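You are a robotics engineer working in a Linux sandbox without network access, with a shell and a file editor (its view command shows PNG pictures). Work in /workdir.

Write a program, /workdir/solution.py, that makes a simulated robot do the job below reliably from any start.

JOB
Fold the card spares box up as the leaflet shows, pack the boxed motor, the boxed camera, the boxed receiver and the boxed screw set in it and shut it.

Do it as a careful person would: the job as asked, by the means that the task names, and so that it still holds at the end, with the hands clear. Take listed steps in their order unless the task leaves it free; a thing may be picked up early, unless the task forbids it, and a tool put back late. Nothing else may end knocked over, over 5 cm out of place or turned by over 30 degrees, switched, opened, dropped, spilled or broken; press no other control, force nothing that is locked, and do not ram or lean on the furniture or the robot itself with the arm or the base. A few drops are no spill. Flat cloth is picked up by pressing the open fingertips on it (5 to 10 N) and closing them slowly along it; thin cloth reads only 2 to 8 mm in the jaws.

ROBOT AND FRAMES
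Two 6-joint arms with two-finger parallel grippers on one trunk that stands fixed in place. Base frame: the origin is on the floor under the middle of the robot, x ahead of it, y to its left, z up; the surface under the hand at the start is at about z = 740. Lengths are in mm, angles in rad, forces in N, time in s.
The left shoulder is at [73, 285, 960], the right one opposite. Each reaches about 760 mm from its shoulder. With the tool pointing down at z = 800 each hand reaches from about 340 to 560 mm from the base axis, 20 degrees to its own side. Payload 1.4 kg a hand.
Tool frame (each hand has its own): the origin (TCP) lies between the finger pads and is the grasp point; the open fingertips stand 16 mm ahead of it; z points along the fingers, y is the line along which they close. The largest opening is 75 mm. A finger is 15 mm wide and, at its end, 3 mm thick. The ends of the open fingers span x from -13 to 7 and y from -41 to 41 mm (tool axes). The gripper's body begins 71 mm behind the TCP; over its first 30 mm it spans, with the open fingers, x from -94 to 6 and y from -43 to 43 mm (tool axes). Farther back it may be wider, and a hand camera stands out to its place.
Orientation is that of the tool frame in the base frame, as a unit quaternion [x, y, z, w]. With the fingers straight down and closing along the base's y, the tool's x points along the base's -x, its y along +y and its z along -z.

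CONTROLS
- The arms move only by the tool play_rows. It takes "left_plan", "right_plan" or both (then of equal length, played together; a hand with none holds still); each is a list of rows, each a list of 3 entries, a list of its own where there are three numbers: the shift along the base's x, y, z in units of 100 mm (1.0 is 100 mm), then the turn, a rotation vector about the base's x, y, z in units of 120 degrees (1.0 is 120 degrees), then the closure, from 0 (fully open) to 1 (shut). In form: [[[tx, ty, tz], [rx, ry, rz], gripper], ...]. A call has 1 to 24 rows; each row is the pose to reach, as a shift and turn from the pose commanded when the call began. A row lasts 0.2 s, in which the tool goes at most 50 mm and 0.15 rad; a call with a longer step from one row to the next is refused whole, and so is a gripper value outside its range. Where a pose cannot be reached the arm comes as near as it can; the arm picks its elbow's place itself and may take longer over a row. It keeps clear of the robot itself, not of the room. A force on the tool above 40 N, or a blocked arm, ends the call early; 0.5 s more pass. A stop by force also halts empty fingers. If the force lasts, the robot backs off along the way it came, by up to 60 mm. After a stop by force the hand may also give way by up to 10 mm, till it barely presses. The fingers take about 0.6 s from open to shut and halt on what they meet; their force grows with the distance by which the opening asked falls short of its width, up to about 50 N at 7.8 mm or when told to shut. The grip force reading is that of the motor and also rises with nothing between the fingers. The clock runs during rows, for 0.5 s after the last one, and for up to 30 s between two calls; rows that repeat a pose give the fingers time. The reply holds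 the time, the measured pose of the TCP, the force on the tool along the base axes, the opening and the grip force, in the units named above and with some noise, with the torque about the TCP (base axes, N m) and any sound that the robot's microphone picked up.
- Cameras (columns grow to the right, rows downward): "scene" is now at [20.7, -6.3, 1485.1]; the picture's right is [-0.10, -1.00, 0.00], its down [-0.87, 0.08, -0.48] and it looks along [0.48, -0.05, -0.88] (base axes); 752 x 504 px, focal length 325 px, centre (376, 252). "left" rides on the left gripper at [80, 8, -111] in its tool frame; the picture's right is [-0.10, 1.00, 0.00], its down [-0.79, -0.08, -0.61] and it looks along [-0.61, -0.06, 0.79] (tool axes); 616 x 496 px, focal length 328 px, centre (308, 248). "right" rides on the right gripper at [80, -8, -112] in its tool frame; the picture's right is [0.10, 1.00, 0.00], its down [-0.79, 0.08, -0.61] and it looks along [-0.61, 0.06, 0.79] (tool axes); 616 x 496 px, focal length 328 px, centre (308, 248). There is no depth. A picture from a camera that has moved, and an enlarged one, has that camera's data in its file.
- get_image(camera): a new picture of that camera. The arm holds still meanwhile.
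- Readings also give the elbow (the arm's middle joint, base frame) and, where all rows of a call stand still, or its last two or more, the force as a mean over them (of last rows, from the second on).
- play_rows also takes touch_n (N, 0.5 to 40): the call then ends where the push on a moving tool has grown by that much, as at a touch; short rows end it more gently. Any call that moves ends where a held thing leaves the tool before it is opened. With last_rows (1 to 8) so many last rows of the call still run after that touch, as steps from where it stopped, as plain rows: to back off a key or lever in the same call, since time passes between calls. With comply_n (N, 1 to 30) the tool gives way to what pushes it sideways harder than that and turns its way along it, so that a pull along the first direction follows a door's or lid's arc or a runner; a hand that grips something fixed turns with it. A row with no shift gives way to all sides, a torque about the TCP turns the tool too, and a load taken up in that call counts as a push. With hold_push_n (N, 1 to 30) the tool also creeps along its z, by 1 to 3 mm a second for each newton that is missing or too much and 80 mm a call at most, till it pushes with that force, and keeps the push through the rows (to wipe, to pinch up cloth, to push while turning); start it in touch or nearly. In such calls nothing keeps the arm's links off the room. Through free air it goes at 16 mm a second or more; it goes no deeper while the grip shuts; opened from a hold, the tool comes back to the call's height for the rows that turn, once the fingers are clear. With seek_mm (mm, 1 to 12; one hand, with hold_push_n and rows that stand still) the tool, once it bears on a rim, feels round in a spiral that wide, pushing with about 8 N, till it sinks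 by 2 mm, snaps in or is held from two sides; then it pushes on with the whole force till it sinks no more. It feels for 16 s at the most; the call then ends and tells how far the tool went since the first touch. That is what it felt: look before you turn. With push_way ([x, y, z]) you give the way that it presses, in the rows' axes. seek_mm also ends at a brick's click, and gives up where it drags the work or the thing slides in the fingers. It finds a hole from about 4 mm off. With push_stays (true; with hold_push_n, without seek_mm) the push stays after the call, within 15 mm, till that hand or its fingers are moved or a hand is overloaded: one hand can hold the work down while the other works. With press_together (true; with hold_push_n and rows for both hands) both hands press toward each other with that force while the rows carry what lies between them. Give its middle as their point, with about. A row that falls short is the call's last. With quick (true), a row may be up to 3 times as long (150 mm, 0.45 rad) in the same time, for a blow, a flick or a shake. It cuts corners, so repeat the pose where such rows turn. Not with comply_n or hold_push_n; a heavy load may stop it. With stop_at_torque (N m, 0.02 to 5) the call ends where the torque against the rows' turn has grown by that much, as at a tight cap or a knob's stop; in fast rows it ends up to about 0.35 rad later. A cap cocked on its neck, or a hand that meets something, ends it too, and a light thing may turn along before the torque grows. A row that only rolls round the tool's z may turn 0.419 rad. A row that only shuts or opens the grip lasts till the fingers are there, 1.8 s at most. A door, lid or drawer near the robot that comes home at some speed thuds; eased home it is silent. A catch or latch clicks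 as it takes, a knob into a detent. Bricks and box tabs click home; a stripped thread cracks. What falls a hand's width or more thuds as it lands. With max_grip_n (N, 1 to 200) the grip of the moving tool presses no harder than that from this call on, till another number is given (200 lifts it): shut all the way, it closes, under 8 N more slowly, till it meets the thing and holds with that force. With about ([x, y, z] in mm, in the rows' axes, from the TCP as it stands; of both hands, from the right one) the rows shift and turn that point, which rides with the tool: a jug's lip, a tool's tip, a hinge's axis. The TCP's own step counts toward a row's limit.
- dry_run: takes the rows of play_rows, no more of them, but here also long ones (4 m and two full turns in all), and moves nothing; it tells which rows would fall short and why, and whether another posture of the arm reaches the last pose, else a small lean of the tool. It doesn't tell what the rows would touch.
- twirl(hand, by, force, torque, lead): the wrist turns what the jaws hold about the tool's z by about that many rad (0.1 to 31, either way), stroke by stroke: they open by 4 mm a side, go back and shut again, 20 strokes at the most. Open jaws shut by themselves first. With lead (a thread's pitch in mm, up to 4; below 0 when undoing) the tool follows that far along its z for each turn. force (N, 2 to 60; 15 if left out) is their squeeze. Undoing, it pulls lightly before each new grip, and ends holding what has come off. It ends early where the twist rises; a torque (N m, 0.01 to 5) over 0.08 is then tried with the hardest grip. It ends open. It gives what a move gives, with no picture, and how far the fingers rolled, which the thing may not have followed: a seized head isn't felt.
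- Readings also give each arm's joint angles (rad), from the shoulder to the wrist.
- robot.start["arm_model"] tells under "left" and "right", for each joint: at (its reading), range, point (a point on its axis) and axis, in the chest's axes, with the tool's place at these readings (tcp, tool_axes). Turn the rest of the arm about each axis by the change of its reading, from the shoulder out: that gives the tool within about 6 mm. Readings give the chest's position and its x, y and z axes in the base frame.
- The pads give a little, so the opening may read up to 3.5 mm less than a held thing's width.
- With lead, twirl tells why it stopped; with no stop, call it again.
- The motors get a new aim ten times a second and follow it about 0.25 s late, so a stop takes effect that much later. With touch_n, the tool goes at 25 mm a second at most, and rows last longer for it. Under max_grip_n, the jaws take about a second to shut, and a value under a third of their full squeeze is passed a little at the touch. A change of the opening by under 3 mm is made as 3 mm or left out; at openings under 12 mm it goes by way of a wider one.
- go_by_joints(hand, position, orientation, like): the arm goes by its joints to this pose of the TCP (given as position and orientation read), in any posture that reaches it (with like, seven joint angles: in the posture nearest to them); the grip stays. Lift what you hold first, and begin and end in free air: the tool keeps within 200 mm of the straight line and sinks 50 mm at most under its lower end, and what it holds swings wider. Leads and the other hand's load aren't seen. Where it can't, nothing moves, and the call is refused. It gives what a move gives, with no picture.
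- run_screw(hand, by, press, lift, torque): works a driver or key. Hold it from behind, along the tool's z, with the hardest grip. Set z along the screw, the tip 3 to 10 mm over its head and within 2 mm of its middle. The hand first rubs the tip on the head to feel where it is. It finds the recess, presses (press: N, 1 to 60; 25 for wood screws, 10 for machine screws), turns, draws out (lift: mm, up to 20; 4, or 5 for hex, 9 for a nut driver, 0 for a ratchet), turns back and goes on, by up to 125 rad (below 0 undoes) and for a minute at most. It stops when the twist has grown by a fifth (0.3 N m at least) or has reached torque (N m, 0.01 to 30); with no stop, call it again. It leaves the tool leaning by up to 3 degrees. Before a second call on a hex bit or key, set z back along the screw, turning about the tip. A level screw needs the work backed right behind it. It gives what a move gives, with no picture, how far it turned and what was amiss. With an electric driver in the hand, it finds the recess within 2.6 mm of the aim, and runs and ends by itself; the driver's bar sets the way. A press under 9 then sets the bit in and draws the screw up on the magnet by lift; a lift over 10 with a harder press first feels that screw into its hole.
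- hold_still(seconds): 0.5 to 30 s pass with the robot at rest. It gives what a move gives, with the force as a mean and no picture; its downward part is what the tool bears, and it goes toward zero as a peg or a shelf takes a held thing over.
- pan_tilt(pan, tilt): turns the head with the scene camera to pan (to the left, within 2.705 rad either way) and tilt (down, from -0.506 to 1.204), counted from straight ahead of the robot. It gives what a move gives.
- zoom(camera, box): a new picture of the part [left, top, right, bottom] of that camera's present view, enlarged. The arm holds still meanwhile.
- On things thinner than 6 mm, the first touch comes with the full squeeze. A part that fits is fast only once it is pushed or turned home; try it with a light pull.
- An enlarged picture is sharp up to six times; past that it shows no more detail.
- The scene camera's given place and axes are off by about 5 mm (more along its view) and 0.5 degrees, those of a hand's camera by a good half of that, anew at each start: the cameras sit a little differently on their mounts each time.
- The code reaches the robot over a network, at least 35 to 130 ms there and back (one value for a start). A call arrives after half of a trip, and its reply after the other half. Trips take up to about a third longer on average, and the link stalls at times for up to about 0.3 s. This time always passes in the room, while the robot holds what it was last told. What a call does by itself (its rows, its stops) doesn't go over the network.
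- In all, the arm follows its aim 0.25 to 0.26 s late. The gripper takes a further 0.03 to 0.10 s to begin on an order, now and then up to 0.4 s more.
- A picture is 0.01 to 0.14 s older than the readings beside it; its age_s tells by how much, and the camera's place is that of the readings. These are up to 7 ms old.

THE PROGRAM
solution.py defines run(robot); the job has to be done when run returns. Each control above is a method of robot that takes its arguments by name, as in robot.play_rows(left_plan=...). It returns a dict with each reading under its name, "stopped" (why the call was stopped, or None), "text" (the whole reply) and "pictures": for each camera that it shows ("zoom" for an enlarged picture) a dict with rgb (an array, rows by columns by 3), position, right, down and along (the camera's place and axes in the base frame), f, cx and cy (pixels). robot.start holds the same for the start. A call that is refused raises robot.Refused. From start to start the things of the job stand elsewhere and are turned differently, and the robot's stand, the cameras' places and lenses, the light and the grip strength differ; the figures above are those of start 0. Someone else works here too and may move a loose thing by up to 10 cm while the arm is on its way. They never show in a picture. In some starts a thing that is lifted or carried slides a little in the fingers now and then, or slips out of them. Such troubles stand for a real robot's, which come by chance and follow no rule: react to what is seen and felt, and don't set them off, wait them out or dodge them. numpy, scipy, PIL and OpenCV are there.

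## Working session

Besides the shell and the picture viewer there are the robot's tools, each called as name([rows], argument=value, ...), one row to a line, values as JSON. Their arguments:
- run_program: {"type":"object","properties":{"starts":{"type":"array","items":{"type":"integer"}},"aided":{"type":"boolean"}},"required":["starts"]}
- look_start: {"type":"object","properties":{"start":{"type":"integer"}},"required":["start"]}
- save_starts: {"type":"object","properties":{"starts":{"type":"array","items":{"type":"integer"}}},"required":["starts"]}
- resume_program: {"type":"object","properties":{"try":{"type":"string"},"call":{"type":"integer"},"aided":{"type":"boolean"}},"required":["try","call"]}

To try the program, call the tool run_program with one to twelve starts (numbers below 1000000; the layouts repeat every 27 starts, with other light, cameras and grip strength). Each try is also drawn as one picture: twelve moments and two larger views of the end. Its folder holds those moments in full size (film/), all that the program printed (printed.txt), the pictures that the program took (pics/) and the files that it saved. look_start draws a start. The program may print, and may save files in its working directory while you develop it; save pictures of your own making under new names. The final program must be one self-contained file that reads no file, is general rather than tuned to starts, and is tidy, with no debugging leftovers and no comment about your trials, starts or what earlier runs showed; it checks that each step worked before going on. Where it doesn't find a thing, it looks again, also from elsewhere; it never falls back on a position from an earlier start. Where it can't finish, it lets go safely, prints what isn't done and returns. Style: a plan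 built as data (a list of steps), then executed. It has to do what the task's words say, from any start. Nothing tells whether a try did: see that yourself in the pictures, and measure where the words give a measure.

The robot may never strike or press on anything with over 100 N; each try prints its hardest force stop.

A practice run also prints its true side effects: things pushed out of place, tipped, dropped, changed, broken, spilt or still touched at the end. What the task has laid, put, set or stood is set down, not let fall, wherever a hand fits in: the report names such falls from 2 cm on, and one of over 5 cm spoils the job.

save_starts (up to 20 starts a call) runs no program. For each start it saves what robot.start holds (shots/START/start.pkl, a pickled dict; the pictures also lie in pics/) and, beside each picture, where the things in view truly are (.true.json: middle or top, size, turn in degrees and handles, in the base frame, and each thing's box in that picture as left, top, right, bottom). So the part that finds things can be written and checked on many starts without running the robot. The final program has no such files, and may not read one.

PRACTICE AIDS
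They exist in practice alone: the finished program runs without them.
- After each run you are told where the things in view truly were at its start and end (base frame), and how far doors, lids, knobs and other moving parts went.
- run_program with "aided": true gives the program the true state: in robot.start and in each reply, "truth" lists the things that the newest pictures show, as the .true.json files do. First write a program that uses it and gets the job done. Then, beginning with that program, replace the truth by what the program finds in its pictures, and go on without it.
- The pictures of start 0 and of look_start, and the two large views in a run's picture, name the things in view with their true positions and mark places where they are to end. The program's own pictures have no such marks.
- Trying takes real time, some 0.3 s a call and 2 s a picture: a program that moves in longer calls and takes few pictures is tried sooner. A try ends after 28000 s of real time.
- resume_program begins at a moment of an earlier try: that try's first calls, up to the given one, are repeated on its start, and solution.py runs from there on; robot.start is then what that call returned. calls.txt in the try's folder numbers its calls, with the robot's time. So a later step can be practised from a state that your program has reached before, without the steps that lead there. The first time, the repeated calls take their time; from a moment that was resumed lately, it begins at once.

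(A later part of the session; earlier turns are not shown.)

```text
truly, parts that move: card spares box inner wall turns from 90 (shut) to 0 (open) degrees: 0 at the start, 0 to 109.6 on the way, 85.5 at the end; card spares box wall top turns from 90 (shut) to 0 (open) degrees: -0 at the start, -0 to 97.5 on the way, 95.1 at the end; card spares box front wall turns from 90 (shut) to 0 (open) degrees: -0 at the start, -0 to 96.2 on the way, 89.4 at the end; card spares box left front ear turns from 90 (shut) to 0 (open) degrees: -0 at the start, -20.5 to 137.3 on the way, 89.6 at the end; card spares box right front ear turns from 90 (shut) to 0 (open) degrees: -0 at the start, -25.3 to 155.8 on the way, 89.6 at the end; card spares box left side turns from 90 (shut) to 0 (open) degrees: 0 at the start, 0 to 145 on the way, 90 at the end; card spares box right side turns from 90 (shut) to 0 (open) degrees: 0 at the start, 0 to 146.7 on the way, 89.8 at the end; card spares box back wall turns from 90 (shut) to 0 (open) degrees: -0 at the start, -0 to 90.6 on the way, 87.4 at the end
The box is folded, packed and shut.

start 273: the program ran to its end; ended at 1239 s after 467 calls; force stops 0; side effects: none; picture: runs/088_start273/film.png
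truly, at the start (base frame, mm): card spares box middle [448.0, 151.0, 741.0], turned -94.0 degrees; boxed motor middle [325.0, -58.0, 759.0], turned -93.0 degrees; card spares box inside top [450.0, 150.0, 743.0], turned -94.0 degrees; boxed camera middle [326.0, -148.0, 758.0], turned -85.0 degrees; boxed receiver middle [417.0, -59.0, 754.0], turned -93.0 degrees; boxed screw set middle [418.0, -149.0, 755.0], turned -85.0 degrees; card spares box front wall middle [349.0, 157.0, 741.0], turned to -0.0 degrees (shut 90.0, open 0.0); card spares box wall top middle [323.0, 159.0, 741.0], turned to -0.0 degrees (shut 90.0, open 0.0); card spares box inner wall middle [298.0, 161.0, 741.0], turned to 0.0 degrees (shut 90.0, open 0.0); card spares box left front ear middle [354.0, 276.0, 741.0], turned to -0.0 degrees (shut 90.0, open 0.0); card spares box left side middle [456.0, 270.0, 741.0], turned to 0.0 degrees (shut 90.0, open 0.0); order tray middle [372.0, -103.0, 745.0], turned -89.0 degrees; card spares box right front ear middle [339.0, 39.0, 741.0], turned to -0.0 degrees (shut 90.0, open 0.0); card spares box right side middle [440.0, 32.0, 741.0], turned to 0.0 degrees (shut 90.0, open 0.0); card spares box back wall middle [547.0, 144.0, 741.0], turned to -0.0 degrees (shut 90.0, open 0.0); card spares box left back ear middle [554.0, 263.0, 741.0], turned to 0.0 degrees (shut 90.0, open 0.0)
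truly, at the end (base frame, mm): card spares box middle [366.0, 156.0, 742.0], turned -79.0 degrees; card spares box inside top [368.0, 156.0, 743.0], turned -79.0 degrees; boxed receiver middle [398.0, 201.0, 753.0], turned -79.0 degrees; boxed screw set middle [410.0, 126.0, 754.0], turned -79.0 degrees; card spares box left side middle [348.0, 251.0, 764.0], turned to 90.1 degrees (shut 90.0, open 0.0); card spares box left lid wing middle [353.0, 248.0, 766.0], turned to 87.7 degrees (shut 90.0, open 0.0); card spares box left front ear middle [281.0, 209.0, 764.0], turned to 89.6 degrees (shut 90.0, open 0.0); card spares box left back ear middle [425.0, 240.0, 764.0], turned to 89.4 degrees (shut 90.0, open 0.0); card spares box wall top middle [294.0, 142.0, 786.0], turned to 95.1 degrees (shut 90.0, open 0.0); card spares box lid middle [373.0, 157.0, 783.0], turned to 95.3 degrees (shut 90.0, open 0.0); card spares box inner wall middle [297.0, 143.0, 764.0], turned to 85.5 degrees (shut 90.0, open 0.0); card spares box front wall middle [291.0, 141.0, 764.0], turned to 89.4 degrees (shut 90.0, open 0.0); card spares box lid flap middle [302.0, 143.0, 762.0], turned to 82.5 degrees (shut 90.0, open 0.0); card spares box back wall middle [442.0, 171.0, 764.0], turned to 87.4 degrees (shut 90.0, open 0.0); card spares box right front ear middle [307.0, 75.0, 764.0], turned to 89.6 degrees (shut 90.0, open 0.0); card spares box right back ear middle [452.0, 100.0, 764.0], turned to 89.4 degrees (shut 90.0, open 0.0)
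truly, parts that move: card spares box front wall turns from 90 (shut) to 0 (open) degrees: -0 at the start, -0 to 95.7 on the way, 89.4 at the end; card spares box wall top turns from 90 (shut) to 0 (open) degrees: -0 at the start, -0 to 97.8 on the way, 95.1 at the end; card spares box inner wall turns from 90 (shut) to 0 (open) degrees: 0 at the start, 0 to 109.2 on the way, 85.5 at the end; card spares box left front ear turns from 90 (shut) to 0 (open) degrees: -0 at the start, -22.3 to 142.7 on the way, 89.6 at the end; card spares box left side turns from 90 (shut) to 0 (open) degrees: 0 at the start, 0 to 145.7 on the way, 90.1 at the end; card spares box right front ear turns from 90 (shut) to 0 (open) degrees: -0 at the start, -27.8 to 158.2 on the way, 89.6 at the end; card spares box right side turns from 90 (shut) to 0 (open) degrees: 0 at the start, 0 to 147.8 on the way, 89.8 at the end; card spares box back wall turns from 90 (shut) to 0 (open) degrees: -0 at the start, -0.5 to 90.7 on the way, 87.4 at the end
The box is folded, packed and shut.

start 274: the program ran to its end; ended at 1239 s after 464 calls; force stops 0; side effects: none; picture: runs/088_start274/film.png
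truly, at the start (base frame, mm): card spares box middle [415.0, 190.0, 741.0], turned -98.0 degrees; boxed motor middle [325.0, -69.0, 759.0], turned -93.0 degrees; card spares box inside top [416.0, 190.0, 743.0], turned -98.0 degrees; boxed camera middle [325.0, -159.0, 758.0], turned -86.0 degrees; boxed receiver middle [417.0, -70.0, 754.0], turned -93.0 degrees; boxed screw set middle [417.0, -160.0, 755.0], turned -86.0 degrees; card spares box right front ear middle [298.0, 86.0, 741.0], turned to -0.0 degrees (shut 90.0, open 0.0); card spares box front wall middle [316.0, 203.0, 741.0], turned to -0.0 degrees (shut 90.0, open 0.0); card spares box wall top middle [290.0, 207.0, 741.0], turned to -0.0 degrees (shut 90.0, open 0.0); card spares box right side middle [399.0, 72.0, 741.0], turned to 0.0 degrees (shut 90.0, open 0.0); card spares box inner wall middle [265.0, 210.0, 741.0], turned to 0.0 degrees (shut 90.0, open 0.0); order tray middle [371.0, -114.0, 745.0], turned -90.0 degrees; card spares box right back ear middle [497.0, 59.0, 741.0], turned to 0.0 degrees (shut 90.0, open 0.0); card spares box left front ear middle [329.0, 322.0, 741.0], turned to -0.0 degrees (shut 90.0, open 0.0); card spares box back wall middle [513.0, 177.0, 741.0], turned to -0.0 degrees (shut 90.0, open 0.0); card spares box left side middle [430.0, 308.0, 741.0], turned to 0.0 degrees (shut 90.0, open 0.0)
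truly, at the end (base frame, mm): card spares box middle [364.0, 142.0, 741.0], turned -80.0 degrees; card spares box inside top [366.0, 143.0, 743.0], turned -80.0 degrees; boxed receiver middle [397.0, 185.0, 753.0], turned -81.0 degrees; card spares box left lid wing middle [353.0, 234.0, 769.0], turned to 87.9 degrees (shut 90.0, open 0.0); card spares box left side middle [348.0, 237.0, 764.0], turned to 90.1 degrees (shut 90.0, open 0.0); card spares box left front ear middle [281.0, 197.0, 764.0], turned to 89.6 degrees (shut 90.0, open 0.0); card spares box left back ear middle [425.0, 225.0, 764.0], turned to 89.4 degrees (shut 90.0, open 0.0); card spares box wall top middle [292.0, 130.0, 786.0], turned to 94.9 degrees (shut 90.0, open 0.0); card spares box lid middle [371.0, 144.0, 786.0], turned to 93.1 degrees (shut 90.0, open 0.0); card spares box lid flap middle [300.0, 131.0, 768.0], turned to 85.0 degrees (shut 90.0, open 0.0); card spares box inner wall middle [295.0, 131.0, 764.0], turned to 85.6 degrees (shut 90.0, open 0.0); card spares box front wall middle [289.0, 129.0, 764.0], turned to 89.4 degrees (shut 90.0, open 0.0); card spares box back wall middle [441.0, 156.0, 764.0], turned to 87.2 degrees (shut 90.0, open 0.0); order tray middle [371.0, -114.0, 745.0], turned -90.0 degrees; card spares box right front ear middle [304.0, 63.0, 764.0], turned to 89.6 degrees (shut 90.0, open 0.0); card spares box right back ear middle [449.0, 85.0, 764.0], turned to 89.4 degrees (shut 90.0, open 0.0)
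truly, parts that move: card spares box right front ear turns from 90 (shut) to 0 (open) degrees: -0 at the start, -27.5 to 154.7 on the way, 89.6 at the end; card spares box front wall turns from 90 (shut) to 0 (open) degrees: -0 at the start, -0 to 96.7 on the way, 89.4 at the end; card spares box wall top turns from 90 (shut) to 0 (open) degrees: -0 at the start, -0 to 97.5 on the way, 94.9 at the end; card spares box right side turns from 90 (shut) to 0 (open) degrees: 0 at the start, 0 to 147.4 on the way, 89.8 at the end; card spares box inner wall turns from 90 (shut) to 0 (open) degrees: 0 at the start, 0 to 109.9 on the way, 85.6 at the end; card spares box right back ear turns from 90 (shut) to 0 (open) degrees: 0 at the start, -27.9 to 168 on the way, 89.4 at the end; card spares box left front ear turns from 90 (shut) to 0 (open) degrees: -0 at the start, -23.6 to 140.6 on the way, 89.6 at the end; card spares box back wall turns from 90 (shut) to 0 (open) degrees: -0 at the start, -0 to 90.7 on the way, 87.2 at the end
The box is folded, packed and shut.

start 275: the program ran to its end; ended at 1252 s after 462 calls; force stops 0; side effects: none; picture: runs/088_start275/film.png
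truly, at the start (base frame, mm): card spares box middle [397.0, 174.0, 741.0], turned -80.0 degrees; boxed motor middle [279.0, -49.0, 759.0], turned -92.0 degrees; card spares box inside top [398.0, 174.0, 743.0], turned -80.0 degrees; boxed camera middle [281.0, -139.0, 758.0], turned -85.0 degrees; boxed receiver middle [371.0, -49.0, 754.0], turned -92.0 degrees; boxed screw set middle [373.0, -139.0, 755.0], turned -85.0 degrees; card spares box front wall middle [299.0, 157.0, 741.0], turned to -0.0 degrees (shut 90.0, open 0.0); card spares box wall top middle [273.0, 153.0, 741.0], turned to -0.0 degrees (shut 90.0, open 0.0); card spares box inner wall middle [248.0, 149.0, 741.0], turned to 0.0 degrees (shut 90.0, open 0.0); card spares box right front ear middle [316.0, 40.0, 741.0], turned to -0.0 degrees (shut 90.0, open 0.0); card spares box right side middle [416.0, 57.0, 741.0], turned to 0.0 degrees (shut 90.0, open 0.0); card spares box left front ear middle [276.0, 274.0, 741.0], turned to -0.0 degrees (shut 90.0, open 0.0); card spares box left side middle [377.0, 292.0, 741.0], turned to 0.0 degrees (shut 90.0, open 0.0); card spares box back wall middle [494.0, 191.0, 741.0], turned to -0.0 degrees (shut 90.0, open 0.0); order tray middle [326.0, -94.0, 745.0], turned -88.0 degrees; card spares box right back ear middle [514.0, 73.0, 741.0], turned to 0.0 degrees (shut 90.0, open 0.0)
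truly, at the end (base frame, mm): card spares box middle [365.0, 167.0, 742.0], turned -78.0 degrees; card spares box inside top [366.0, 167.0, 743.0], turned -78.0 degrees; boxed receiver middle [394.0, 213.0, 753.0], turned -79.0 degrees; boxed screw set middle [409.0, 140.0, 754.0], turned -78.0 degrees; card spares box left lid wing middle [349.0, 258.0, 770.0], turned to 88.1 degrees (shut 90.0, open 0.0); card spares box left side middle [344.0, 261.0, 764.0], turned to 89.8 degrees (shut 90.0, open 0.0); card spares box left back ear middle [421.0, 252.0, 764.0], turned to 89.4 degrees (shut 90.0, open 0.0); card spares box wall top middle [293.0, 151.0, 786.0], turned to 95.1 degrees (shut 90.0, open 0.0); card spares box lid middle [372.0, 168.0, 787.0], turned to 92.6 degrees (shut 90.0, open 0.0); card spares box lid flap middle [301.0, 153.0, 769.0], turned to 85.4 degrees (shut 90.0, open 0.0); card spares box inner wall middle [296.0, 152.0, 764.0], turned to 85.4 degrees (shut 90.0, open 0.0); card spares box front wall middle [290.0, 150.0, 764.0], turned to 89.4 degrees (shut 90.0, open 0.0); card spares box back wall middle [441.0, 183.0, 764.0], turned to 87.1 degrees (shut 90.0, open 0.0); card spares box right front ear middle [308.0, 85.0, 764.0], turned to 89.6 degrees (shut 90.0, open 0.0); order tray middle [326.0, -94.0, 745.0], turned -88.0 degrees; landing pad middle [558.0, -263.0, 764.0], its own corners [[566.0, -269.0, 741.0], [483.0, -175.0, 750.0], [546.0, -212.0, 830.0], [661.0, -377.0, 741.0]], 19% lying open
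truly, parts that move: card spares box front wall turns from 90 (shut) to 0 (open) degrees: -0 at the start, -0 to 97 on the way, 89.4 at the end; card spares box wall top turns from 90 (shut) to 0 (open) degrees: -0 at the start, -0 to 97.8 on the way, 95.1 at the end; card spares box inner wall turns from 90 (shut) to 0 (open) degrees: 0 at the start, 0 to 109.6 on the way, 85.4 at the end; card spares box right front ear turns from 90 (shut) to 0 (open) degrees: -0 at the start, -25.4 to 157.7 on the way, 89.6 at the end; card spares box right side turns from 90 (shut) to 0 (open) degrees: 0 at the start, 0 to 146.8 on the way, 89.8 at the end; card spares box left front ear turns from 90 (shut) to 0 (open) degrees: -0 at the start, -21.1 to 138.2 on the way, 89.6 at the end; card spares box left side turns from 90 (shut) to 0 (open) degrees: 0 at the start, 0 to 145.3 on the way, 89.8 at the end; card spares box back wall turns from 90 (shut) to 0 (open) degrees: -0 at the start, -0 to 90.6 on the way, 87.1 at the end
The box is folded, packed and shut.

start 276: the program ran to its end; ended at 1216 s after 461 calls; force stops 0; side effects: none; picture: runs/088_start276/film.png
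truly, at the start (base frame, mm): card spares box middle [437.0, 150.0, 741.0], turned -70.0 degrees; boxed motor middle [360.0, -80.0, 759.0], turned -101.0 degrees; card spares box inside top [439.0, 151.0, 743.0], turned -70.0 degrees; boxed camera middle [348.0, -169.0, 758.0], turned -94.0 degrees; boxed receiver middle [451.0, -94.0, 754.0], turned -101.0 degrees; boxed screw set middle [439.0, -183.0, 755.0], turned -94.0 degrees; order tray middle [400.0, -131.0, 745.0], turned -98.0 degrees; card spares box inner wall middle [296.0, 98.0, 741.0], turned to 0.0 degrees (shut 90.0, open 0.0); card spares box wall top middle [320.0, 107.0, 741.0], turned to -0.0 degrees (shut 90.0, open 0.0); card spares box front wall middle [344.0, 116.0, 741.0], turned to -0.0 degrees (shut 90.0, open 0.0); card spares box right front ear middle [384.0, 3.0, 741.0], turned to -0.0 degrees (shut 90.0, open 0.0); card spares box left front ear middle [300.0, 226.0, 741.0], turned to -0.0 degrees (shut 90.0, open 0.0); card spares box right side middle [479.0, 39.0, 741.0], turned to 0.0 degrees (shut 90.0, open 0.0); card spares box left side middle [396.0, 262.0, 741.0], turned to 0.0 degrees (shut 90.0, open 0.0); card spares box back wall middle [530.0, 185.0, 741.0], turned to -0.0 degrees (shut 90.0, open 0.0); landing pad middle [608.0, -263.0, 764.0], its own corners [[616.0, -269.0, 741.0], [533.0, -175.0, 750.0], [596.0, -212.0, 830.0], [711.0, -377.0, 741.0]], 19% lying open
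truly, at the end (base frame, mm): card spares box middle [354.0, 136.0, 741.0], turned -79.0 degrees; boxed motor middle [325.0, 170.0, 758.0], turned -79.0 degrees; card spares box inside top [355.0, 136.0, 743.0], turned -79.0 degrees; boxed receiver middle [385.0, 181.0, 753.0], turned -80.0 degrees; boxed screw set middle [397.0, 107.0, 754.0], turned -79.0 degrees; card spares box left side middle [335.0, 231.0, 764.0], turned to 90.1 degrees (shut 90.0, open 0.0); card spares box left lid wing middle [341.0, 228.0, 766.0], turned to 87.9 degrees (shut 90.0, open 0.0); card spares box left back ear middle [412.0, 220.0, 764.0], turned to 89.4 degrees (shut 90.0, open 0.0); card spares box lid middle [361.0, 138.0, 783.0], turned to 95.3 degrees (shut 90.0, open 0.0); card spares box wall top middle [282.0, 122.0, 786.0], turned to 95.0 degrees (shut 90.0, open 0.0); card spares box inner wall middle [285.0, 122.0, 764.0], turned to 85.5 degrees (shut 90.0, open 0.0); card spares box front wall middle [278.0, 121.0, 764.0], turned to 89.5 degrees (shut 90.0, open 0.0); card spares box lid flap middle [289.0, 123.0, 762.0], turned to 82.6 degrees (shut 90.0, open 0.0); card spares box back wall middle [430.0, 151.0, 764.0], turned to 87.4 degrees (shut 90.0, open 0.0); order tray middle [400.0, -131.0, 745.0], turned -98.0 degrees; card spares box right front ear middle [295.0, 55.0, 764.0], turned to 89.6 degrees (shut 90.0, open 0.0)
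truly, parts that move: card spares box inner wall turns from 90 (shut) to 0 (open) degrees: 0 at the start, 0 to 109.3 on the way, 85.5 at the end; card spares box wall top turns from 90 (shut) to 0 (open) degrees: -0 at the start, -0 to 97.4 on the way, 95 at the end; card spares box front wall turns from 90 (shut) to 0 (open) degrees: -0 at the start, -0 to 96.1 on the way, 89.5 at the end; card spares box right front ear turns from 90 (shut) to 0 (open) degrees: -0 at the start, -26.8 to 156.5 on the way, 89.6 at the end; card spares box left front ear turns from 90 (shut) to 0 (open) degrees: -0 at the start, -23.3 to 137.1 on the way, 89.6 at the end; card spares box right side turns from 90 (shut) to 0 (open) degrees: 0 at the start, 0 to 147.2 on the way, 89.8 at the end; card spares box left side turns from 90 (shut) to 0 (open) degrees: 0 at the start, 0 to 146.1 on the way, 90.1 at the end; card spares box back wall turns from 90 (shut) to 0 (open) degrees: -0 at the start, -0 to 90.6 on the way, 87.4 at the end
The box is folded, packed and shut.

start 277: the program ran to its end; ended at 1299 s after 484 calls; force stops 0; side effects: none; picture: runs/088_start277/film.png
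truly, at the start (base frame, mm): card spares box middle [456.0, 159.0, 741.0], turned -121.0 degrees; boxed motor middle [351.0, -80.0, 759.0], turned -91.0 degrees; card spares box inside top [457.0, 158.0, 743.0], turned -121.0 degrees; boxed camera middle [355.0, -170.0, 758.0], turned -84.0 degrees; boxed receiver middle [443.0, -78.0, 754.0], turned -91.0 degrees; boxed screw set middle [447.0, -168.0, 755.0], turned -84.0 degrees; card spares box right front ear middle [307.0, 111.0, 741.0], turned to -0.0 degrees (shut 90.0, open 0.0); card spares box front wall middle [371.0, 211.0, 741.0], turned to -0.0 degrees (shut 90.0, open 0.0); card spares box right side middle [394.0, 57.0, 741.0], turned to 0.0 degrees (shut 90.0, open 0.0); card spares box wall top middle [349.0, 224.0, 741.0], turned to -0.0 degrees (shut 90.0, open 0.0); card spares box inner wall middle [328.0, 238.0, 741.0], turned to 0.0 degrees (shut 90.0, open 0.0); order tray middle [399.0, -124.0, 745.0], turned -88.0 degrees; card spares box right back ear middle [478.0, 6.0, 741.0], turned to 0.0 degrees (shut 90.0, open 0.0); card spares box left front ear middle [431.0, 314.0, 741.0], turned to -0.0 degrees (shut 90.0, open 0.0); card spares box back wall middle [541.0, 107.0, 741.0], turned to -0.0 degrees (shut 90.0, open 0.0); card spares box left side middle [518.0, 261.0, 741.0], turned to 0.0 degrees (shut 90.0, open 0.0)
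truly, at the end (base frame, mm): card spares box middle [367.0, 132.0, 741.0], turned -79.0 degrees; card spares box inside top [369.0, 132.0, 743.0], turned -79.0 degrees; boxed receiver middle [397.0, 176.0, 753.0], turned -79.0 degrees; boxed screw set middle [409.0, 100.0, 754.0], turned -78.0 degrees; card spares box left side middle [348.0, 227.0, 764.0], turned to 90.0 degrees (shut 90.0, open 0.0); card spares box left lid wing middle [354.0, 224.0, 766.0], turned to 88.2 degrees (shut 90.0, open 0.0); card spares box left front ear middle [282.0, 184.0, 764.0], turned to 89.6 degrees (shut 90.0, open 0.0); card spares box left back ear middle [425.0, 216.0, 764.0], turned to 89.4 degrees (shut 90.0, open 0.0); card spares box wall top middle [295.0, 117.0, 786.0], turned to 93.8 degrees (shut 90.0, open 0.0); card spares box lid middle [374.0, 133.0, 783.0], turned to 95.2 degrees (shut 90.0, open 0.0); card spares box inner wall middle [298.0, 118.0, 764.0], turned to 86.8 degrees (shut 90.0, open 0.0); card spares box front wall middle [292.0, 117.0, 764.0], turned to 89.4 degrees (shut 90.0, open 0.0); card spares box lid flap middle [303.0, 119.0, 762.0], turned to 82.6 degrees (shut 90.0, open 0.0); card spares box back wall middle [443.0, 147.0, 764.0], turned to 87.3 degrees (shut 90.0, open 0.0); order tray middle [399.0, -124.0, 745.0], turned -88.0 degrees; card spares box right front ear middle [309.0, 51.0, 764.0], turned to 89.6 degrees (shut 90.0, open 0.0)
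truly, parts that move: card spares box right front ear turns from 90 (shut) to 0 (open) degrees: -0 at the start, -27.8 to 158.5 on the way, 89.6 at the end; card spares box front wall turns from 90 (shut) to 0 (open) degrees: -0 at the start, -0 to 95.9 on the way, 89.4 at the end; card spares box right side turns from 90 (shut) to 0 (open) degrees: 0 at the start, 0 to 147.6 on the way, 89.8 at the end; card spares box wall top turns from 90 (shut) to 0 (open) degrees: -0 at the start, -0 to 97.7 on the way, 93.8 at the end; card spares box inner wall turns from 90 (shut) to 0 (open) degrees: 0 at the start, 0 to 108.5 on the way, 86.8 at the end; card spares box right back ear turns from 90 (shut) to 0 (open) degrees: 0 at the start, -27.8 to 169.7 on the way, 89.4 at the end; card spares box left front ear turns from 90 (shut) to 0 (open) degrees: -0 at the start, -22 to 139 on the way, 89.6 at the end; card spares box back wall turns from 90 (shut) to 0 (open) degrees: -0 at the start, -0.2 to 90.7 on the way, 87.3 at the end
lay the blank straight: the fingertips did not catch the blank's edges
pack the boxed screw set: stopped in row 5 (right hand): the held thing left the tool; the commanded pose is now the measured one
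The box is folded, packed and shut.

start 278: the program ran to its end; ended at 1214 s after 461 calls; force stops 0; side effects: none; picture: runs/088_start278/film.png
truly, at the start (base frame, mm): card spares box middle [455.0, 180.0, 741.0], turned -101.0 degrees; boxed motor middle [348.0, -44.0, 759.0], turned -96.0 degrees; card spares box inside top [457.0, 179.0, 743.0], turned -101.0 degrees; boxed camera middle [345.0, -134.0, 758.0], turned -88.0 degrees; boxed receiver middle [440.0, -50.0, 754.0], turned -96.0 degrees; boxed screw set middle [437.0, -140.0, 755.0], turned -88.0 degrees; card spares box right front ear middle [333.0, 81.0, 741.0], turned to -0.0 degrees (shut 90.0, open 0.0); card spares box wall top middle [332.0, 203.0, 741.0], turned to -0.0 degrees (shut 90.0, open 0.0); card spares box inner wall middle [307.0, 207.0, 741.0], turned to 0.0 degrees (shut 90.0, open 0.0); card spares box front wall middle [358.0, 198.0, 741.0], turned to -0.0 degrees (shut 90.0, open 0.0); card spares box right side middle [433.0, 63.0, 741.0], turned to 0.0 degrees (shut 90.0, open 0.0); card spares box left front ear middle [377.0, 315.0, 741.0], turned to -0.0 degrees (shut 90.0, open 0.0); order tray middle [393.0, -92.0, 745.0], turned -92.0 degrees; card spares box right back ear middle [530.0, 45.0, 741.0], turned to 0.0 degrees (shut 90.0, open 0.0); card spares box left side middle [477.0, 297.0, 741.0], turned to 0.0 degrees (shut 90.0, open 0.0); card spares box back wall middle [553.0, 162.0, 741.0], turned to -0.0 degrees (shut 90.0, open 0.0)
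truly, at the end (base frame, mm): card spares box middle [378.0, 167.0, 742.0], turned -78.0 degrees; card spares box inside top [379.0, 167.0, 743.0], turned -78.0 degrees; boxed receiver middle [408.0, 212.0, 753.0], turned -78.0 degrees; boxed screw set middle [422.0, 139.0, 754.0], turned -79.0 degrees; card spares box left lid wing middle [363.0, 259.0, 769.0], turned to 88.0 degrees (shut 90.0, open 0.0); card spares box left side middle [358.0, 261.0, 764.0], turned to 90.2 degrees (shut 90.0, open 0.0); card spares box left front ear middle [292.0, 219.0, 764.0], turned to 89.6 degrees (shut 90.0, open 0.0); card spares box left back ear middle [435.0, 251.0, 764.0], turned to 89.4 degrees (shut 90.0, open 0.0); card spares box lid middle [385.0, 168.0, 786.0], turned to 93.1 degrees (shut 90.0, open 0.0); card spares box wall top middle [306.0, 152.0, 786.0], turned to 95.1 degrees (shut 90.0, open 0.0); card spares box lid flap middle [313.0, 154.0, 768.0], turned to 85.0 degrees (shut 90.0, open 0.0); card spares box inner wall middle [309.0, 153.0, 764.0], turned to 85.5 degrees (shut 90.0, open 0.0); card spares box front wall middle [302.0, 151.0, 764.0], turned to 89.4 degrees (shut 90.0, open 0.0); card spares box back wall middle [454.0, 183.0, 764.0], turned to 87.2 degrees (shut 90.0, open 0.0); card spares box right front ear middle [320.0, 86.0, 764.0], turned to 89.6 degrees (shut 90.0, open 0.0); card spares box right lid wing middle [401.0, 77.0, 769.0], turned to 87.7 degrees (shut 90.0, open 0.0)
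truly, parts that move: card spares box right front ear turns from 90 (shut) to 0 (open) degrees: -0 at the start, -26.1 to 160.7 on the way, 89.6 at the end; card spares box wall top turns from 90 (shut) to 0 (open) degrees: -0 at the start, -0 to 97.7 on the way, 95.1 at the end; card spares box inner wall turns from 90 (shut) to 0 (open) degrees: 0 at the start, -0.1 to 109.4 on the way, 85.5 at the end; card spares box front wall turns from 90 (shut) to 0 (open) degrees: -0 at the start, -0 to 98.5 on the way, 89.4 at the end; card spares box right side turns from 90 (shut) to 0 (open) degrees: 0 at the start, -0.1 to 147 on the way, 89.8 at the end; card spares box left front ear turns from 90 (shut) to 0 (open) degrees: -0 at the start, -23.4 to 145.2 on the way, 89.6 at the end; card spares box right back ear turns from 90 (shut) to 0 (open) degrees: 0 at the start, -26.6 to 167.4 on the way, 89.4 at the end; card spares box left side turns from 90 (shut) to 0 (open) degrees: 0 at the start, -0.1 to 146.1 on the way, 90.2 at the end
The box is folded, packed and shut.

start 279: the program ran to its end; ended at 1227 s after 473 calls; force stops 0; side effects: none; picture: runs/088_start279/film.png
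truly, at the start (base frame, mm): card spares box middle [368.0, 89.0, 741.0], turned -88.0 degrees; boxed motor middle [225.0, -135.0, 759.0], turned -100.0 degrees; card spares box inside top [369.0, 89.0, 743.0], turned -88.0 degrees; boxed camera middle [215.0, -224.0, 758.0], turned -93.0 degrees; boxed receiver middle [316.0, -147.0, 754.0], turned -100.0 degrees; boxed screw set middle [306.0, -236.0, 755.0], turned -92.0 degrees; card spares box front wall middle [269.0, 85.0, 741.0], turned to -0.0 degrees (shut 90.0, open 0.0); card spares box wall top middle [243.0, 84.0, 741.0], turned to -0.0 degrees (shut 90.0, open 0.0); card spares box inner wall middle [217.0, 83.0, 741.0], turned to 0.0 degrees (shut 90.0, open 0.0); card spares box right front ear middle [271.0, -34.0, 741.0], turned to -0.0 degrees (shut 90.0, open 0.0); card spares box right side middle [373.0, -30.0, 741.0], turned to 0.0 degrees (shut 90.0, open 0.0); card spares box left front ear middle [261.0, 204.0, 741.0], turned to -0.0 degrees (shut 90.0, open 0.0); order tray middle [265.0, -185.0, 745.0], turned -96.0 degrees; card spares box left side middle [363.0, 208.0, 741.0], turned to 0.0 degrees (shut 90.0, open 0.0); card spares box back wall middle [467.0, 93.0, 741.0], turned to -0.0 degrees (shut 90.0, open 0.0); card spares box right back ear middle [471.0, -26.0, 741.0], turned to 0.0 degrees (shut 90.0, open 0.0)
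truly, at the end (base frame, mm): card spares box middle [378.0, 82.0, 741.0], turned -87.0 degrees; card spares box inside top [380.0, 82.0, 743.0], turned -87.0 degrees; boxed receiver middle [413.0, 125.0, 753.0], turned -87.0 degrees; boxed screw set middle [419.0, 51.0, 754.0], turned -87.0 degrees; card spares box left lid wing middle [377.0, 175.0, 768.0], turned to 87.8 degrees (shut 90.0, open 0.0); card spares box left side middle [372.0, 179.0, 764.0], turned to 89.9 degrees (shut 90.0, open 0.0); order tray middle [265.0, -185.0, 745.0], turned -96.0 degrees; landing pad middle [507.0, -363.0, 764.0], its own corners [[516.0, -369.0, 741.0], [433.0, -275.0, 750.0], [496.0, -312.0, 830.0], [611.0, -477.0, 741.0]], 19% lying open; card spares box left back ear middle [447.0, 158.0, 764.0], turned to 89.4 degrees (shut 90.0, open 0.0); card spares box wall top middle [305.0, 78.0, 786.0], turned to 95.0 degrees (shut 90.0, open 0.0); card spares box lid middle [385.0, 83.0, 786.0], turned to 93.5 degrees (shut 90.0, open 0.0); card spares box lid flap middle [313.0, 78.0, 766.0], turned to 84.5 degrees (shut 90.0, open 0.0); card spares box front wall middle [301.0, 78.0, 764.0], turned to 89.4 degrees (shut 90.0, open 0.0); card spares box inner wall middle [308.0, 78.0, 764.0], turned to 85.5 degrees (shut 90.0, open 0.0); blue club t-shirt middle [542.0, 526.0, 779.0], its own corners (two of the hem, then the upper outer ends) [[547.0, 607.0, 746.0], [565.0, 531.0, 745.0], [444.0, 510.0, 745.0], [615.0, 587.0, 747.0]], the middle of its top edge [489.0, 434.0, 746.0], 17% lying open; card spares box back wall middle [456.0, 87.0, 764.0], turned to 87.2 degrees (shut 90.0, open 0.0)
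truly, parts that move: card spares box front wall turns from 90 (shut) to 0 (open) degrees: -0 at the start, -0 to 94.9 on the way, 89.4 at the end; card spares box wall top turns from 90 (shut) to 0 (open) degrees: -0 at the start, -0 to 97.6 on the way, 95 at the end; card spares box inner wall turns from 90 (shut) to 0 (open) degrees: 0 at the start, 0 to 108.5 on the way, 85.5 at the end; card spares box right front ear turns from 90 (shut) to 0 (open) degrees: -0 at the start, -27 to 152.9 on the way, 89.6 at the end; card spares box right side turns from 90 (shut) to 0 (open) degrees: 0 at the start, 0 to 147.3 on the way, 89.8 at the end; card spares box left front ear turns from 90 (shut) to 0 (open) degrees: -0 at the start, -20.7 to 140.4 on the way, 89.6 at the end; card spares box left side turns from 90 (shut) to 0 (open) degrees: 0 at the start, -0.1 to 145.1 on the way, 89.9 at the end; card spares box back wall turns from 90 (shut) to 0 (open) degrees: -0 at the start, -0 to 90.7 on the way, 87.2 at the end
The box is folded, packed and shut.

start 280: the program ran to its end; ended at 1242 s after 474 calls; force stops 0; side effects: none; picture: runs/088_start280/film.png
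truly, at the start (base frame, mm): card spares box middle [328.0, 172.0, 741.0], turned -120.0 degrees; boxed motor middle [236.0, -46.0, 759.0], turned -102.0 degrees; card spares box inside top [330.0, 171.0, 743.0], turned -120.0 degrees; boxed camera middle [224.0, -135.0, 758.0], turned -94.0 degrees; boxed receiver middle [327.0, -61.0, 754.0], turned -102.0 degrees; boxed screw set middle [315.0, -150.0, 755.0], turned -94.0 degrees; card spares box left side middle [388.0, 275.0, 741.0], turned to 0.0 degrees (shut 90.0, open 0.0); card spares box front wall middle [242.0, 222.0, 741.0], turned to -0.0 degrees (shut 90.0, open 0.0); card spares box back wall middle [414.0, 122.0, 741.0], turned to -0.0 degrees (shut 90.0, open 0.0); card spares box wall top middle [220.0, 235.0, 741.0], turned to -0.0 degrees (shut 90.0, open 0.0); card spares box left front ear middle [300.0, 326.0, 741.0], turned to -0.0 degrees (shut 90.0, open 0.0); card spares box left back ear middle [473.0, 225.0, 741.0], turned to 0.0 degrees (shut 90.0, open 0.0); order tray middle [276.0, -98.0, 745.0], turned -98.0 degrees; card spares box inner wall middle [198.0, 248.0, 741.0], turned to 0.0 degrees (shut 90.0, open 0.0); card spares box right side middle [268.0, 69.0, 741.0], turned to 0.0 degrees (shut 90.0, open 0.0); card spares box right front ear middle [180.0, 121.0, 741.0], turned to -0.0 degrees (shut 90.0, open 0.0)
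truly, at the end (base frame, mm): card spares box middle [360.0, 172.0, 742.0], turned -77.0 degrees; boxed motor middle [328.0, 206.0, 758.0], turned -78.0 degrees; card spares box inside top [362.0, 172.0, 743.0], turned -77.0 degrees; boxed receiver middle [388.0, 216.0, 753.0], turned -78.0 degrees; boxed screw set middle [406.0, 144.0, 754.0], turned -78.0 degrees; card spares box left lid wing middle [344.0, 263.0, 771.0], turned to 87.8 degrees (shut 90.0, open 0.0); card spares box left side middle [339.0, 266.0, 764.0], turned to 89.8 degrees (shut 90.0, open 0.0); card spares box left front ear middle [274.0, 222.0, 764.0], turned to 89.6 degrees (shut 90.0, open 0.0); card spares box left back ear middle [416.0, 257.0, 764.0], turned to 89.4 degrees (shut 90.0, open 0.0); card spares box lid middle [367.0, 173.0, 788.0], turned to 91.9 degrees (shut 90.0, open 0.0); card spares box wall top middle [288.0, 156.0, 786.0], turned to 95.1 degrees (shut 90.0, open 0.0); card spares box lid flap middle [296.0, 158.0, 771.0], turned to 86.1 degrees (shut 90.0, open 0.0); card spares box inner wall middle [291.0, 157.0, 764.0], turned to 85.4 degrees (shut 90.0, open 0.0); card spares box front wall middle [285.0, 155.0, 764.0], turned to 89.4 degrees (shut 90.0, open 0.0); card spares box back wall middle [436.0, 189.0, 764.0], turned to 87.1 degrees (shut 90.0, open 0.0); landing pad middle [507.0, -263.0, 764.0], its own corners [[516.0, -269.0, 741.0], [433.0, -175.0, 750.0], [496.0, -212.0, 830.0], [611.0, -377.0, 741.0]], 19% lying open
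truly, parts that move: card spares box left side turns from 90 (shut) to 0 (open) degrees: 0 at the start, -0.1 to 145.8 on the way, 89.8 at the end; card spares box front wall turns from 90 (shut) to 0 (open) degrees: -0 at the start, -0 to 94.7 on the way, 89.4 at the end; card spares box back wall turns from 90 (shut) to 0 (open) degrees: -0 at the start, -0.1 to 90.6 on the way, 87.1 at the end; card spares box wall top turns from 90 (shut) to 0 (open) degrees: -0 at the start, -0 to 97.7 on the way, 95.1 at the end; card spares box left front ear turns from 90 (shut) to 0 (open) degrees: -0 at the start, -22.6 to 142.8 on the way, 89.6 at the end; card spares box left back ear turns from 90 (shut) to 0 (open) degrees: 0 at the start, -23.1 to 165 on the way, 89.4 at the end; card spares box inner wall turns from 90 (shut) to 0 (open) degrees: 0 at the start, 0 to 109.5 on the way, 85.4 at the end; card spares box right side turns from 90 (shut) to 0 (open) degrees: 0 at the start, -0.1 to 146.3 on the way, 89.8 at the end
The box is folded, packed and shut.

start 281: the program ran to its end; ended at 1238 s after 471 calls; force stops 0; side effects: none; picture: runs/088_start281/film.png
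truly, at the start (base frame, mm): card spares box middle [358.0, 63.0, 741.0], turned -81.0 degrees; boxed motor middle [243.0, -161.0, 759.0], turned -93.0 degrees; card spares box inside top [359.0, 64.0, 743.0], turned -81.0 degrees; boxed camera middle [244.0, -251.0, 758.0], turned -86.0 degrees; boxed receiver middle [335.0, -162.0, 754.0], turned -93.0 degrees; boxed screw set middle [336.0, -252.0, 755.0], turned -85.0 degrees; card spares box front wall middle [260.0, 47.0, 741.0], turned to -0.0 degrees (shut 90.0, open 0.0); card spares box wall top middle [234.0, 43.0, 741.0], turned to -0.0 degrees (shut 90.0, open 0.0); card spares box inner wall middle [209.0, 39.0, 741.0], turned to 0.0 degrees (shut 90.0, open 0.0); order tray middle [290.0, -207.0, 745.0], turned -89.0 degrees; card spares box right front ear middle [276.0, -71.0, 741.0], turned to -0.0 degrees (shut 90.0, open 0.0); card spares box left front ear middle [238.0, 164.0, 741.0], turned to -0.0 degrees (shut 90.0, open 0.0); landing pad middle [507.0, -363.0, 764.0], its own corners [[516.0, -369.0, 741.0], [433.0, -275.0, 750.0], [496.0, -312.0, 830.0], [611.0, -477.0, 741.0]], 19% lying open; card spares box right side middle [377.0, -54.0, 741.0], turned to 0.0 degrees (shut 90.0, open 0.0); card spares box left side middle [339.0, 181.0, 741.0], turned to 0.0 degrees (shut 90.0, open 0.0); card spares box back wall middle [456.0, 79.0, 741.0], turned to -0.0 degrees (shut 90.0, open 0.0)
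truly, at the end (base frame, mm): card spares box middle [364.0, 49.0, 741.0], turned -92.0 degrees; boxed motor middle [344.0, 87.0, 758.0], turned -93.0 degrees; card spares box inside top [366.0, 48.0, 743.0], turned -92.0 degrees; boxed receiver middle [403.0, 85.0, 753.0], turned -92.0 degrees; boxed screw set middle [401.0, 11.0, 754.0], turned -93.0 degrees; order tray middle [290.0, -206.0, 745.0], turned -89.0 degrees; card spares box left side middle [368.0, 145.0, 764.0], turned to 89.7 degrees (shut 90.0, open 0.0); card spares box left lid wing middle [373.0, 141.0, 766.0], turned to 87.7 degrees (shut 90.0, open 0.0); landing pad middle [507.0, -363.0, 764.0], its own corners [[516.0, -369.0, 741.0], [433.0, -275.0, 750.0], [496.0, -312.0, 830.0], [611.0, -477.0, 741.0]], 19% lying open; card spares box left back ear middle [440.0, 117.0, 764.0], turned to 89.4 degrees (shut 90.0, open 0.0); card spares box wall top middle [290.0, 52.0, 786.0], turned to 94.2 degrees (shut 90.0, open 0.0); card spares box lid middle [371.0, 48.0, 784.0], turned to 94.9 degrees (shut 90.0, open 0.0); card spares box front wall middle [287.0, 52.0, 764.0], turned to 89.4 degrees (shut 90.0, open 0.0); card spares box inner wall middle [294.0, 52.0, 764.0], turned to 86.3 degrees (shut 90.0, open 0.0); card spares box lid flap middle [298.0, 51.0, 763.0], turned to 83.0 degrees (shut 90.0, open 0.0); blue club t-shirt middle [542.0, 526.0, 779.0], its own corners (two of the hem, then the upper outer ends) [[547.0, 607.0, 746.0], [565.0, 531.0, 745.0], [444.0, 510.0, 745.0], [615.0, 587.0, 747.0]], the middle of its top edge [489.0, 434.0, 746.0], 17% lying open
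truly, parts that move: card spares box front wall turns from 90 (shut) to 0 (open) degrees: -0 at the start, -0 to 93 on the way, 89.4 at the end; card spares box wall top turns from 90 (shut) to 0 (open) degrees: -0 at the start, -0 to 97.8 on the way, 94.2 at the end; card spares box inner wall turns from 90 (shut) to 0 (open) degrees: 0 at the start, 0 to 109.1 on the way, 86.3 at the end; card spares box right front ear turns from 90 (shut) to 0 (open) degrees: -0 at the start, -24 to 157.1 on the way, 89.6 at the end; card spares box left front ear turns from 90 (shut) to 0 (open) degrees: -0 at the start, -19.8 to 143.9 on the way, 89.6 at the end; card spares box right side turns from 90 (shut) to 0 (open) degrees: 0 at the start, 0 to 146.3 on the way, 89.7 at the end; card spares box left side turns from 90 (shut) to 0 (open) degrees: 0 at the start, -0.1 to 144.8 on the way, 89.7 at the end; card spares box back wall turns from 90 (shut) to 0 (open) degrees: -0 at the start, -0 to 90.6 on the way, 87.3 at the end
The box is folded, packed and shut.
```

```bash
cd /workdir; export OMP_NUM_THREADS=1 OPENBLAS_NUM_THREADS=1; mkdir -p keep/088; cp -r runs/088_* keep/088; python3 dev/ends.py 088; cat dev/ends.py; ls keep/088/088_start277; ls keep/088/088_start277/film; cat keep/088/088_start277/printed.txt; df -h . | tail -1
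```

```text
"""ends.py RUN: last zoom with the parts packed, and the last picture, for each start"""
import sys, glob
from PIL import Image, ImageDraw
ds=sorted(glob.glob('/workdir/keep/%s/*'%sys.argv[1])); w,h=330,222
W=Image.new('RGB',(w*6,h*((len(ds)+2)//3)))
for k,d in enumerate(ds):
    calls=[l for l in open(d+'/calls.txt')]
    zs=sorted(glob.glob(d+'/pics/*_zoom.png'),key=lambda f:int(f.split('/')[-1].split('_')[0]))
    ns=[int(f.split('/')[-1].split('_')[0]) for f in zs]
    pairs=[i for i in range(1,len(ns)) if ns[i]-ns[i-1]==1]
    for j,f in enumerate((zs[pairs[-1]] if pairs else zs[-3],zs[-1])):
        im=Image.open(f).convert('RGB').resize((w,h),Image.LANCZOS); t=d.split('start')[1]+' '+f.split('/')[-1][:3]
        dr=ImageDraw.Draw(im); dr.rectangle([0,0,50,12],fill='black'); dr.text((2,0),t,fill='yellow')
        W.paste(im,((k%3*2+j)*w,k//3*h))
W.save('/workdir/pics/ends.png')
calls.txt
film
film.png
pics
printed.txt
solution.py
00_0s.png
01_44s.png
02_91s.png
03_150s.png
04_224s.png
05_320s.png
06_448s.png
07_617s.png
08_803s.png
09_990s.png
10_1167s.png
11_1299s.png
lay the blank straight: the fingertips did not catch the blank's edges
pack the boxed screw set: stopped in row 5 (right hand): the held thing left the tool; the commanded pose is now the measured one
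The box is folded, packed and shut.
/dev/vda        252G   23G   59G  29% /
```

View /workdir/pics/ends.png

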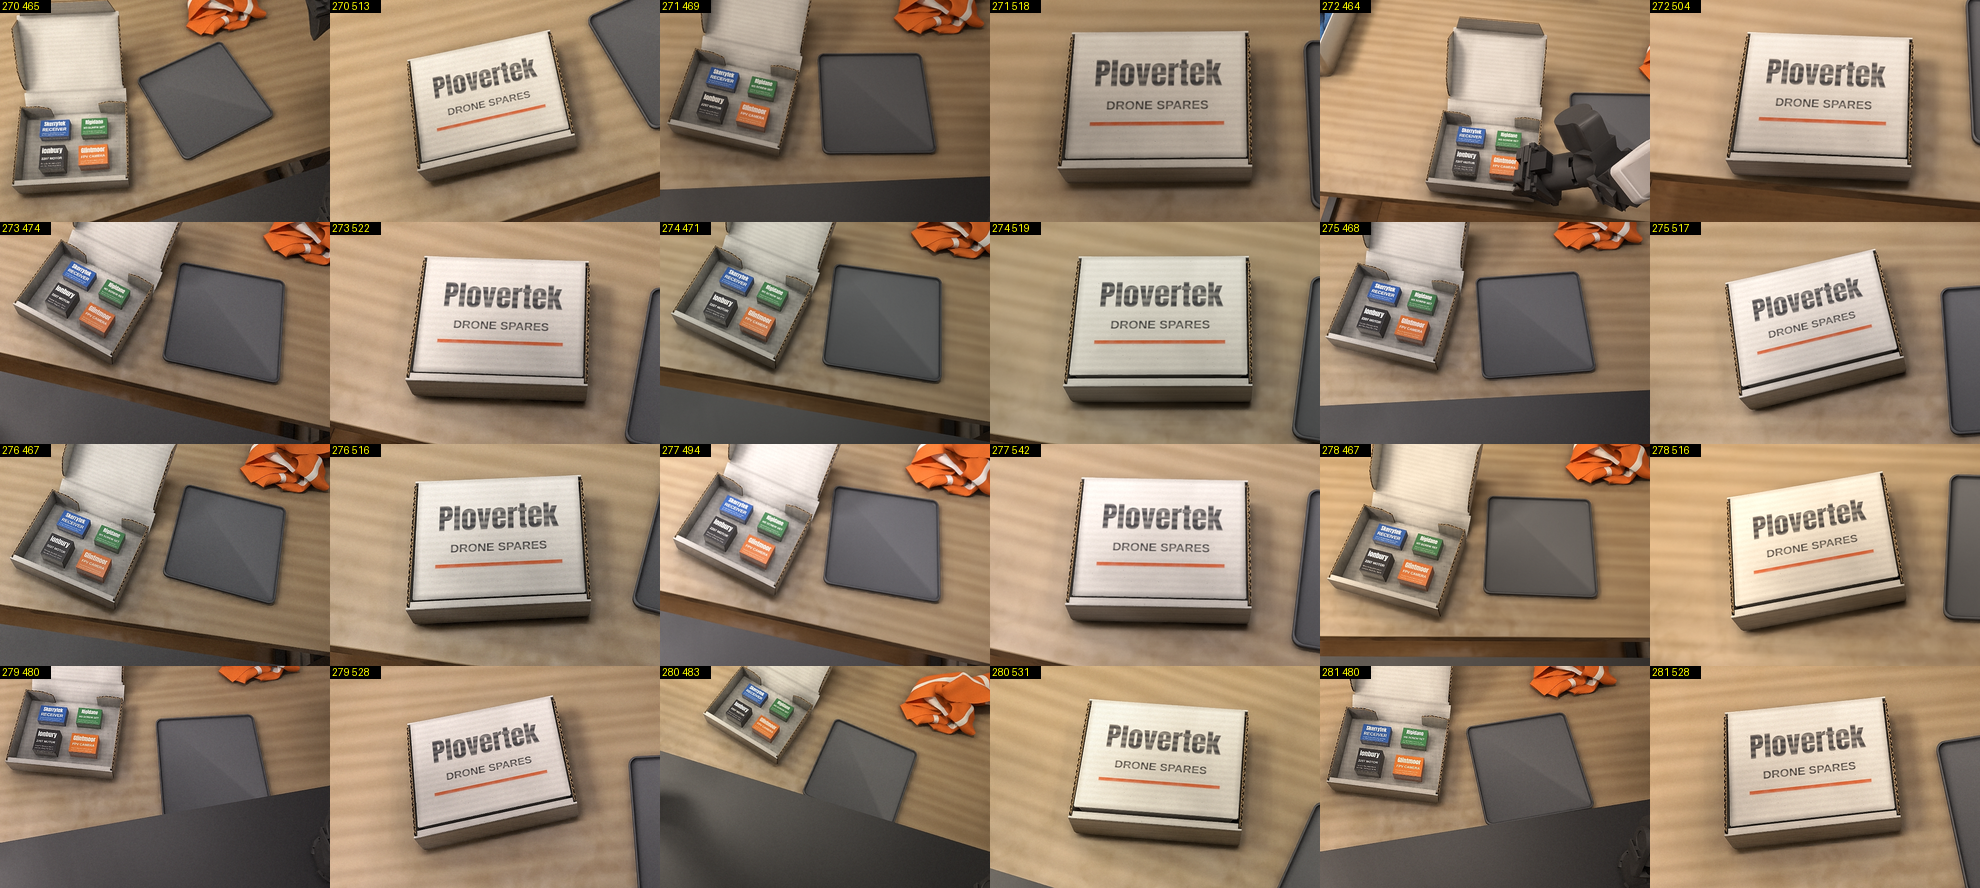

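```bash
cd /workdir
cmp solution.py keep/solution_088_clean.py && echo same
```

```text
same
```

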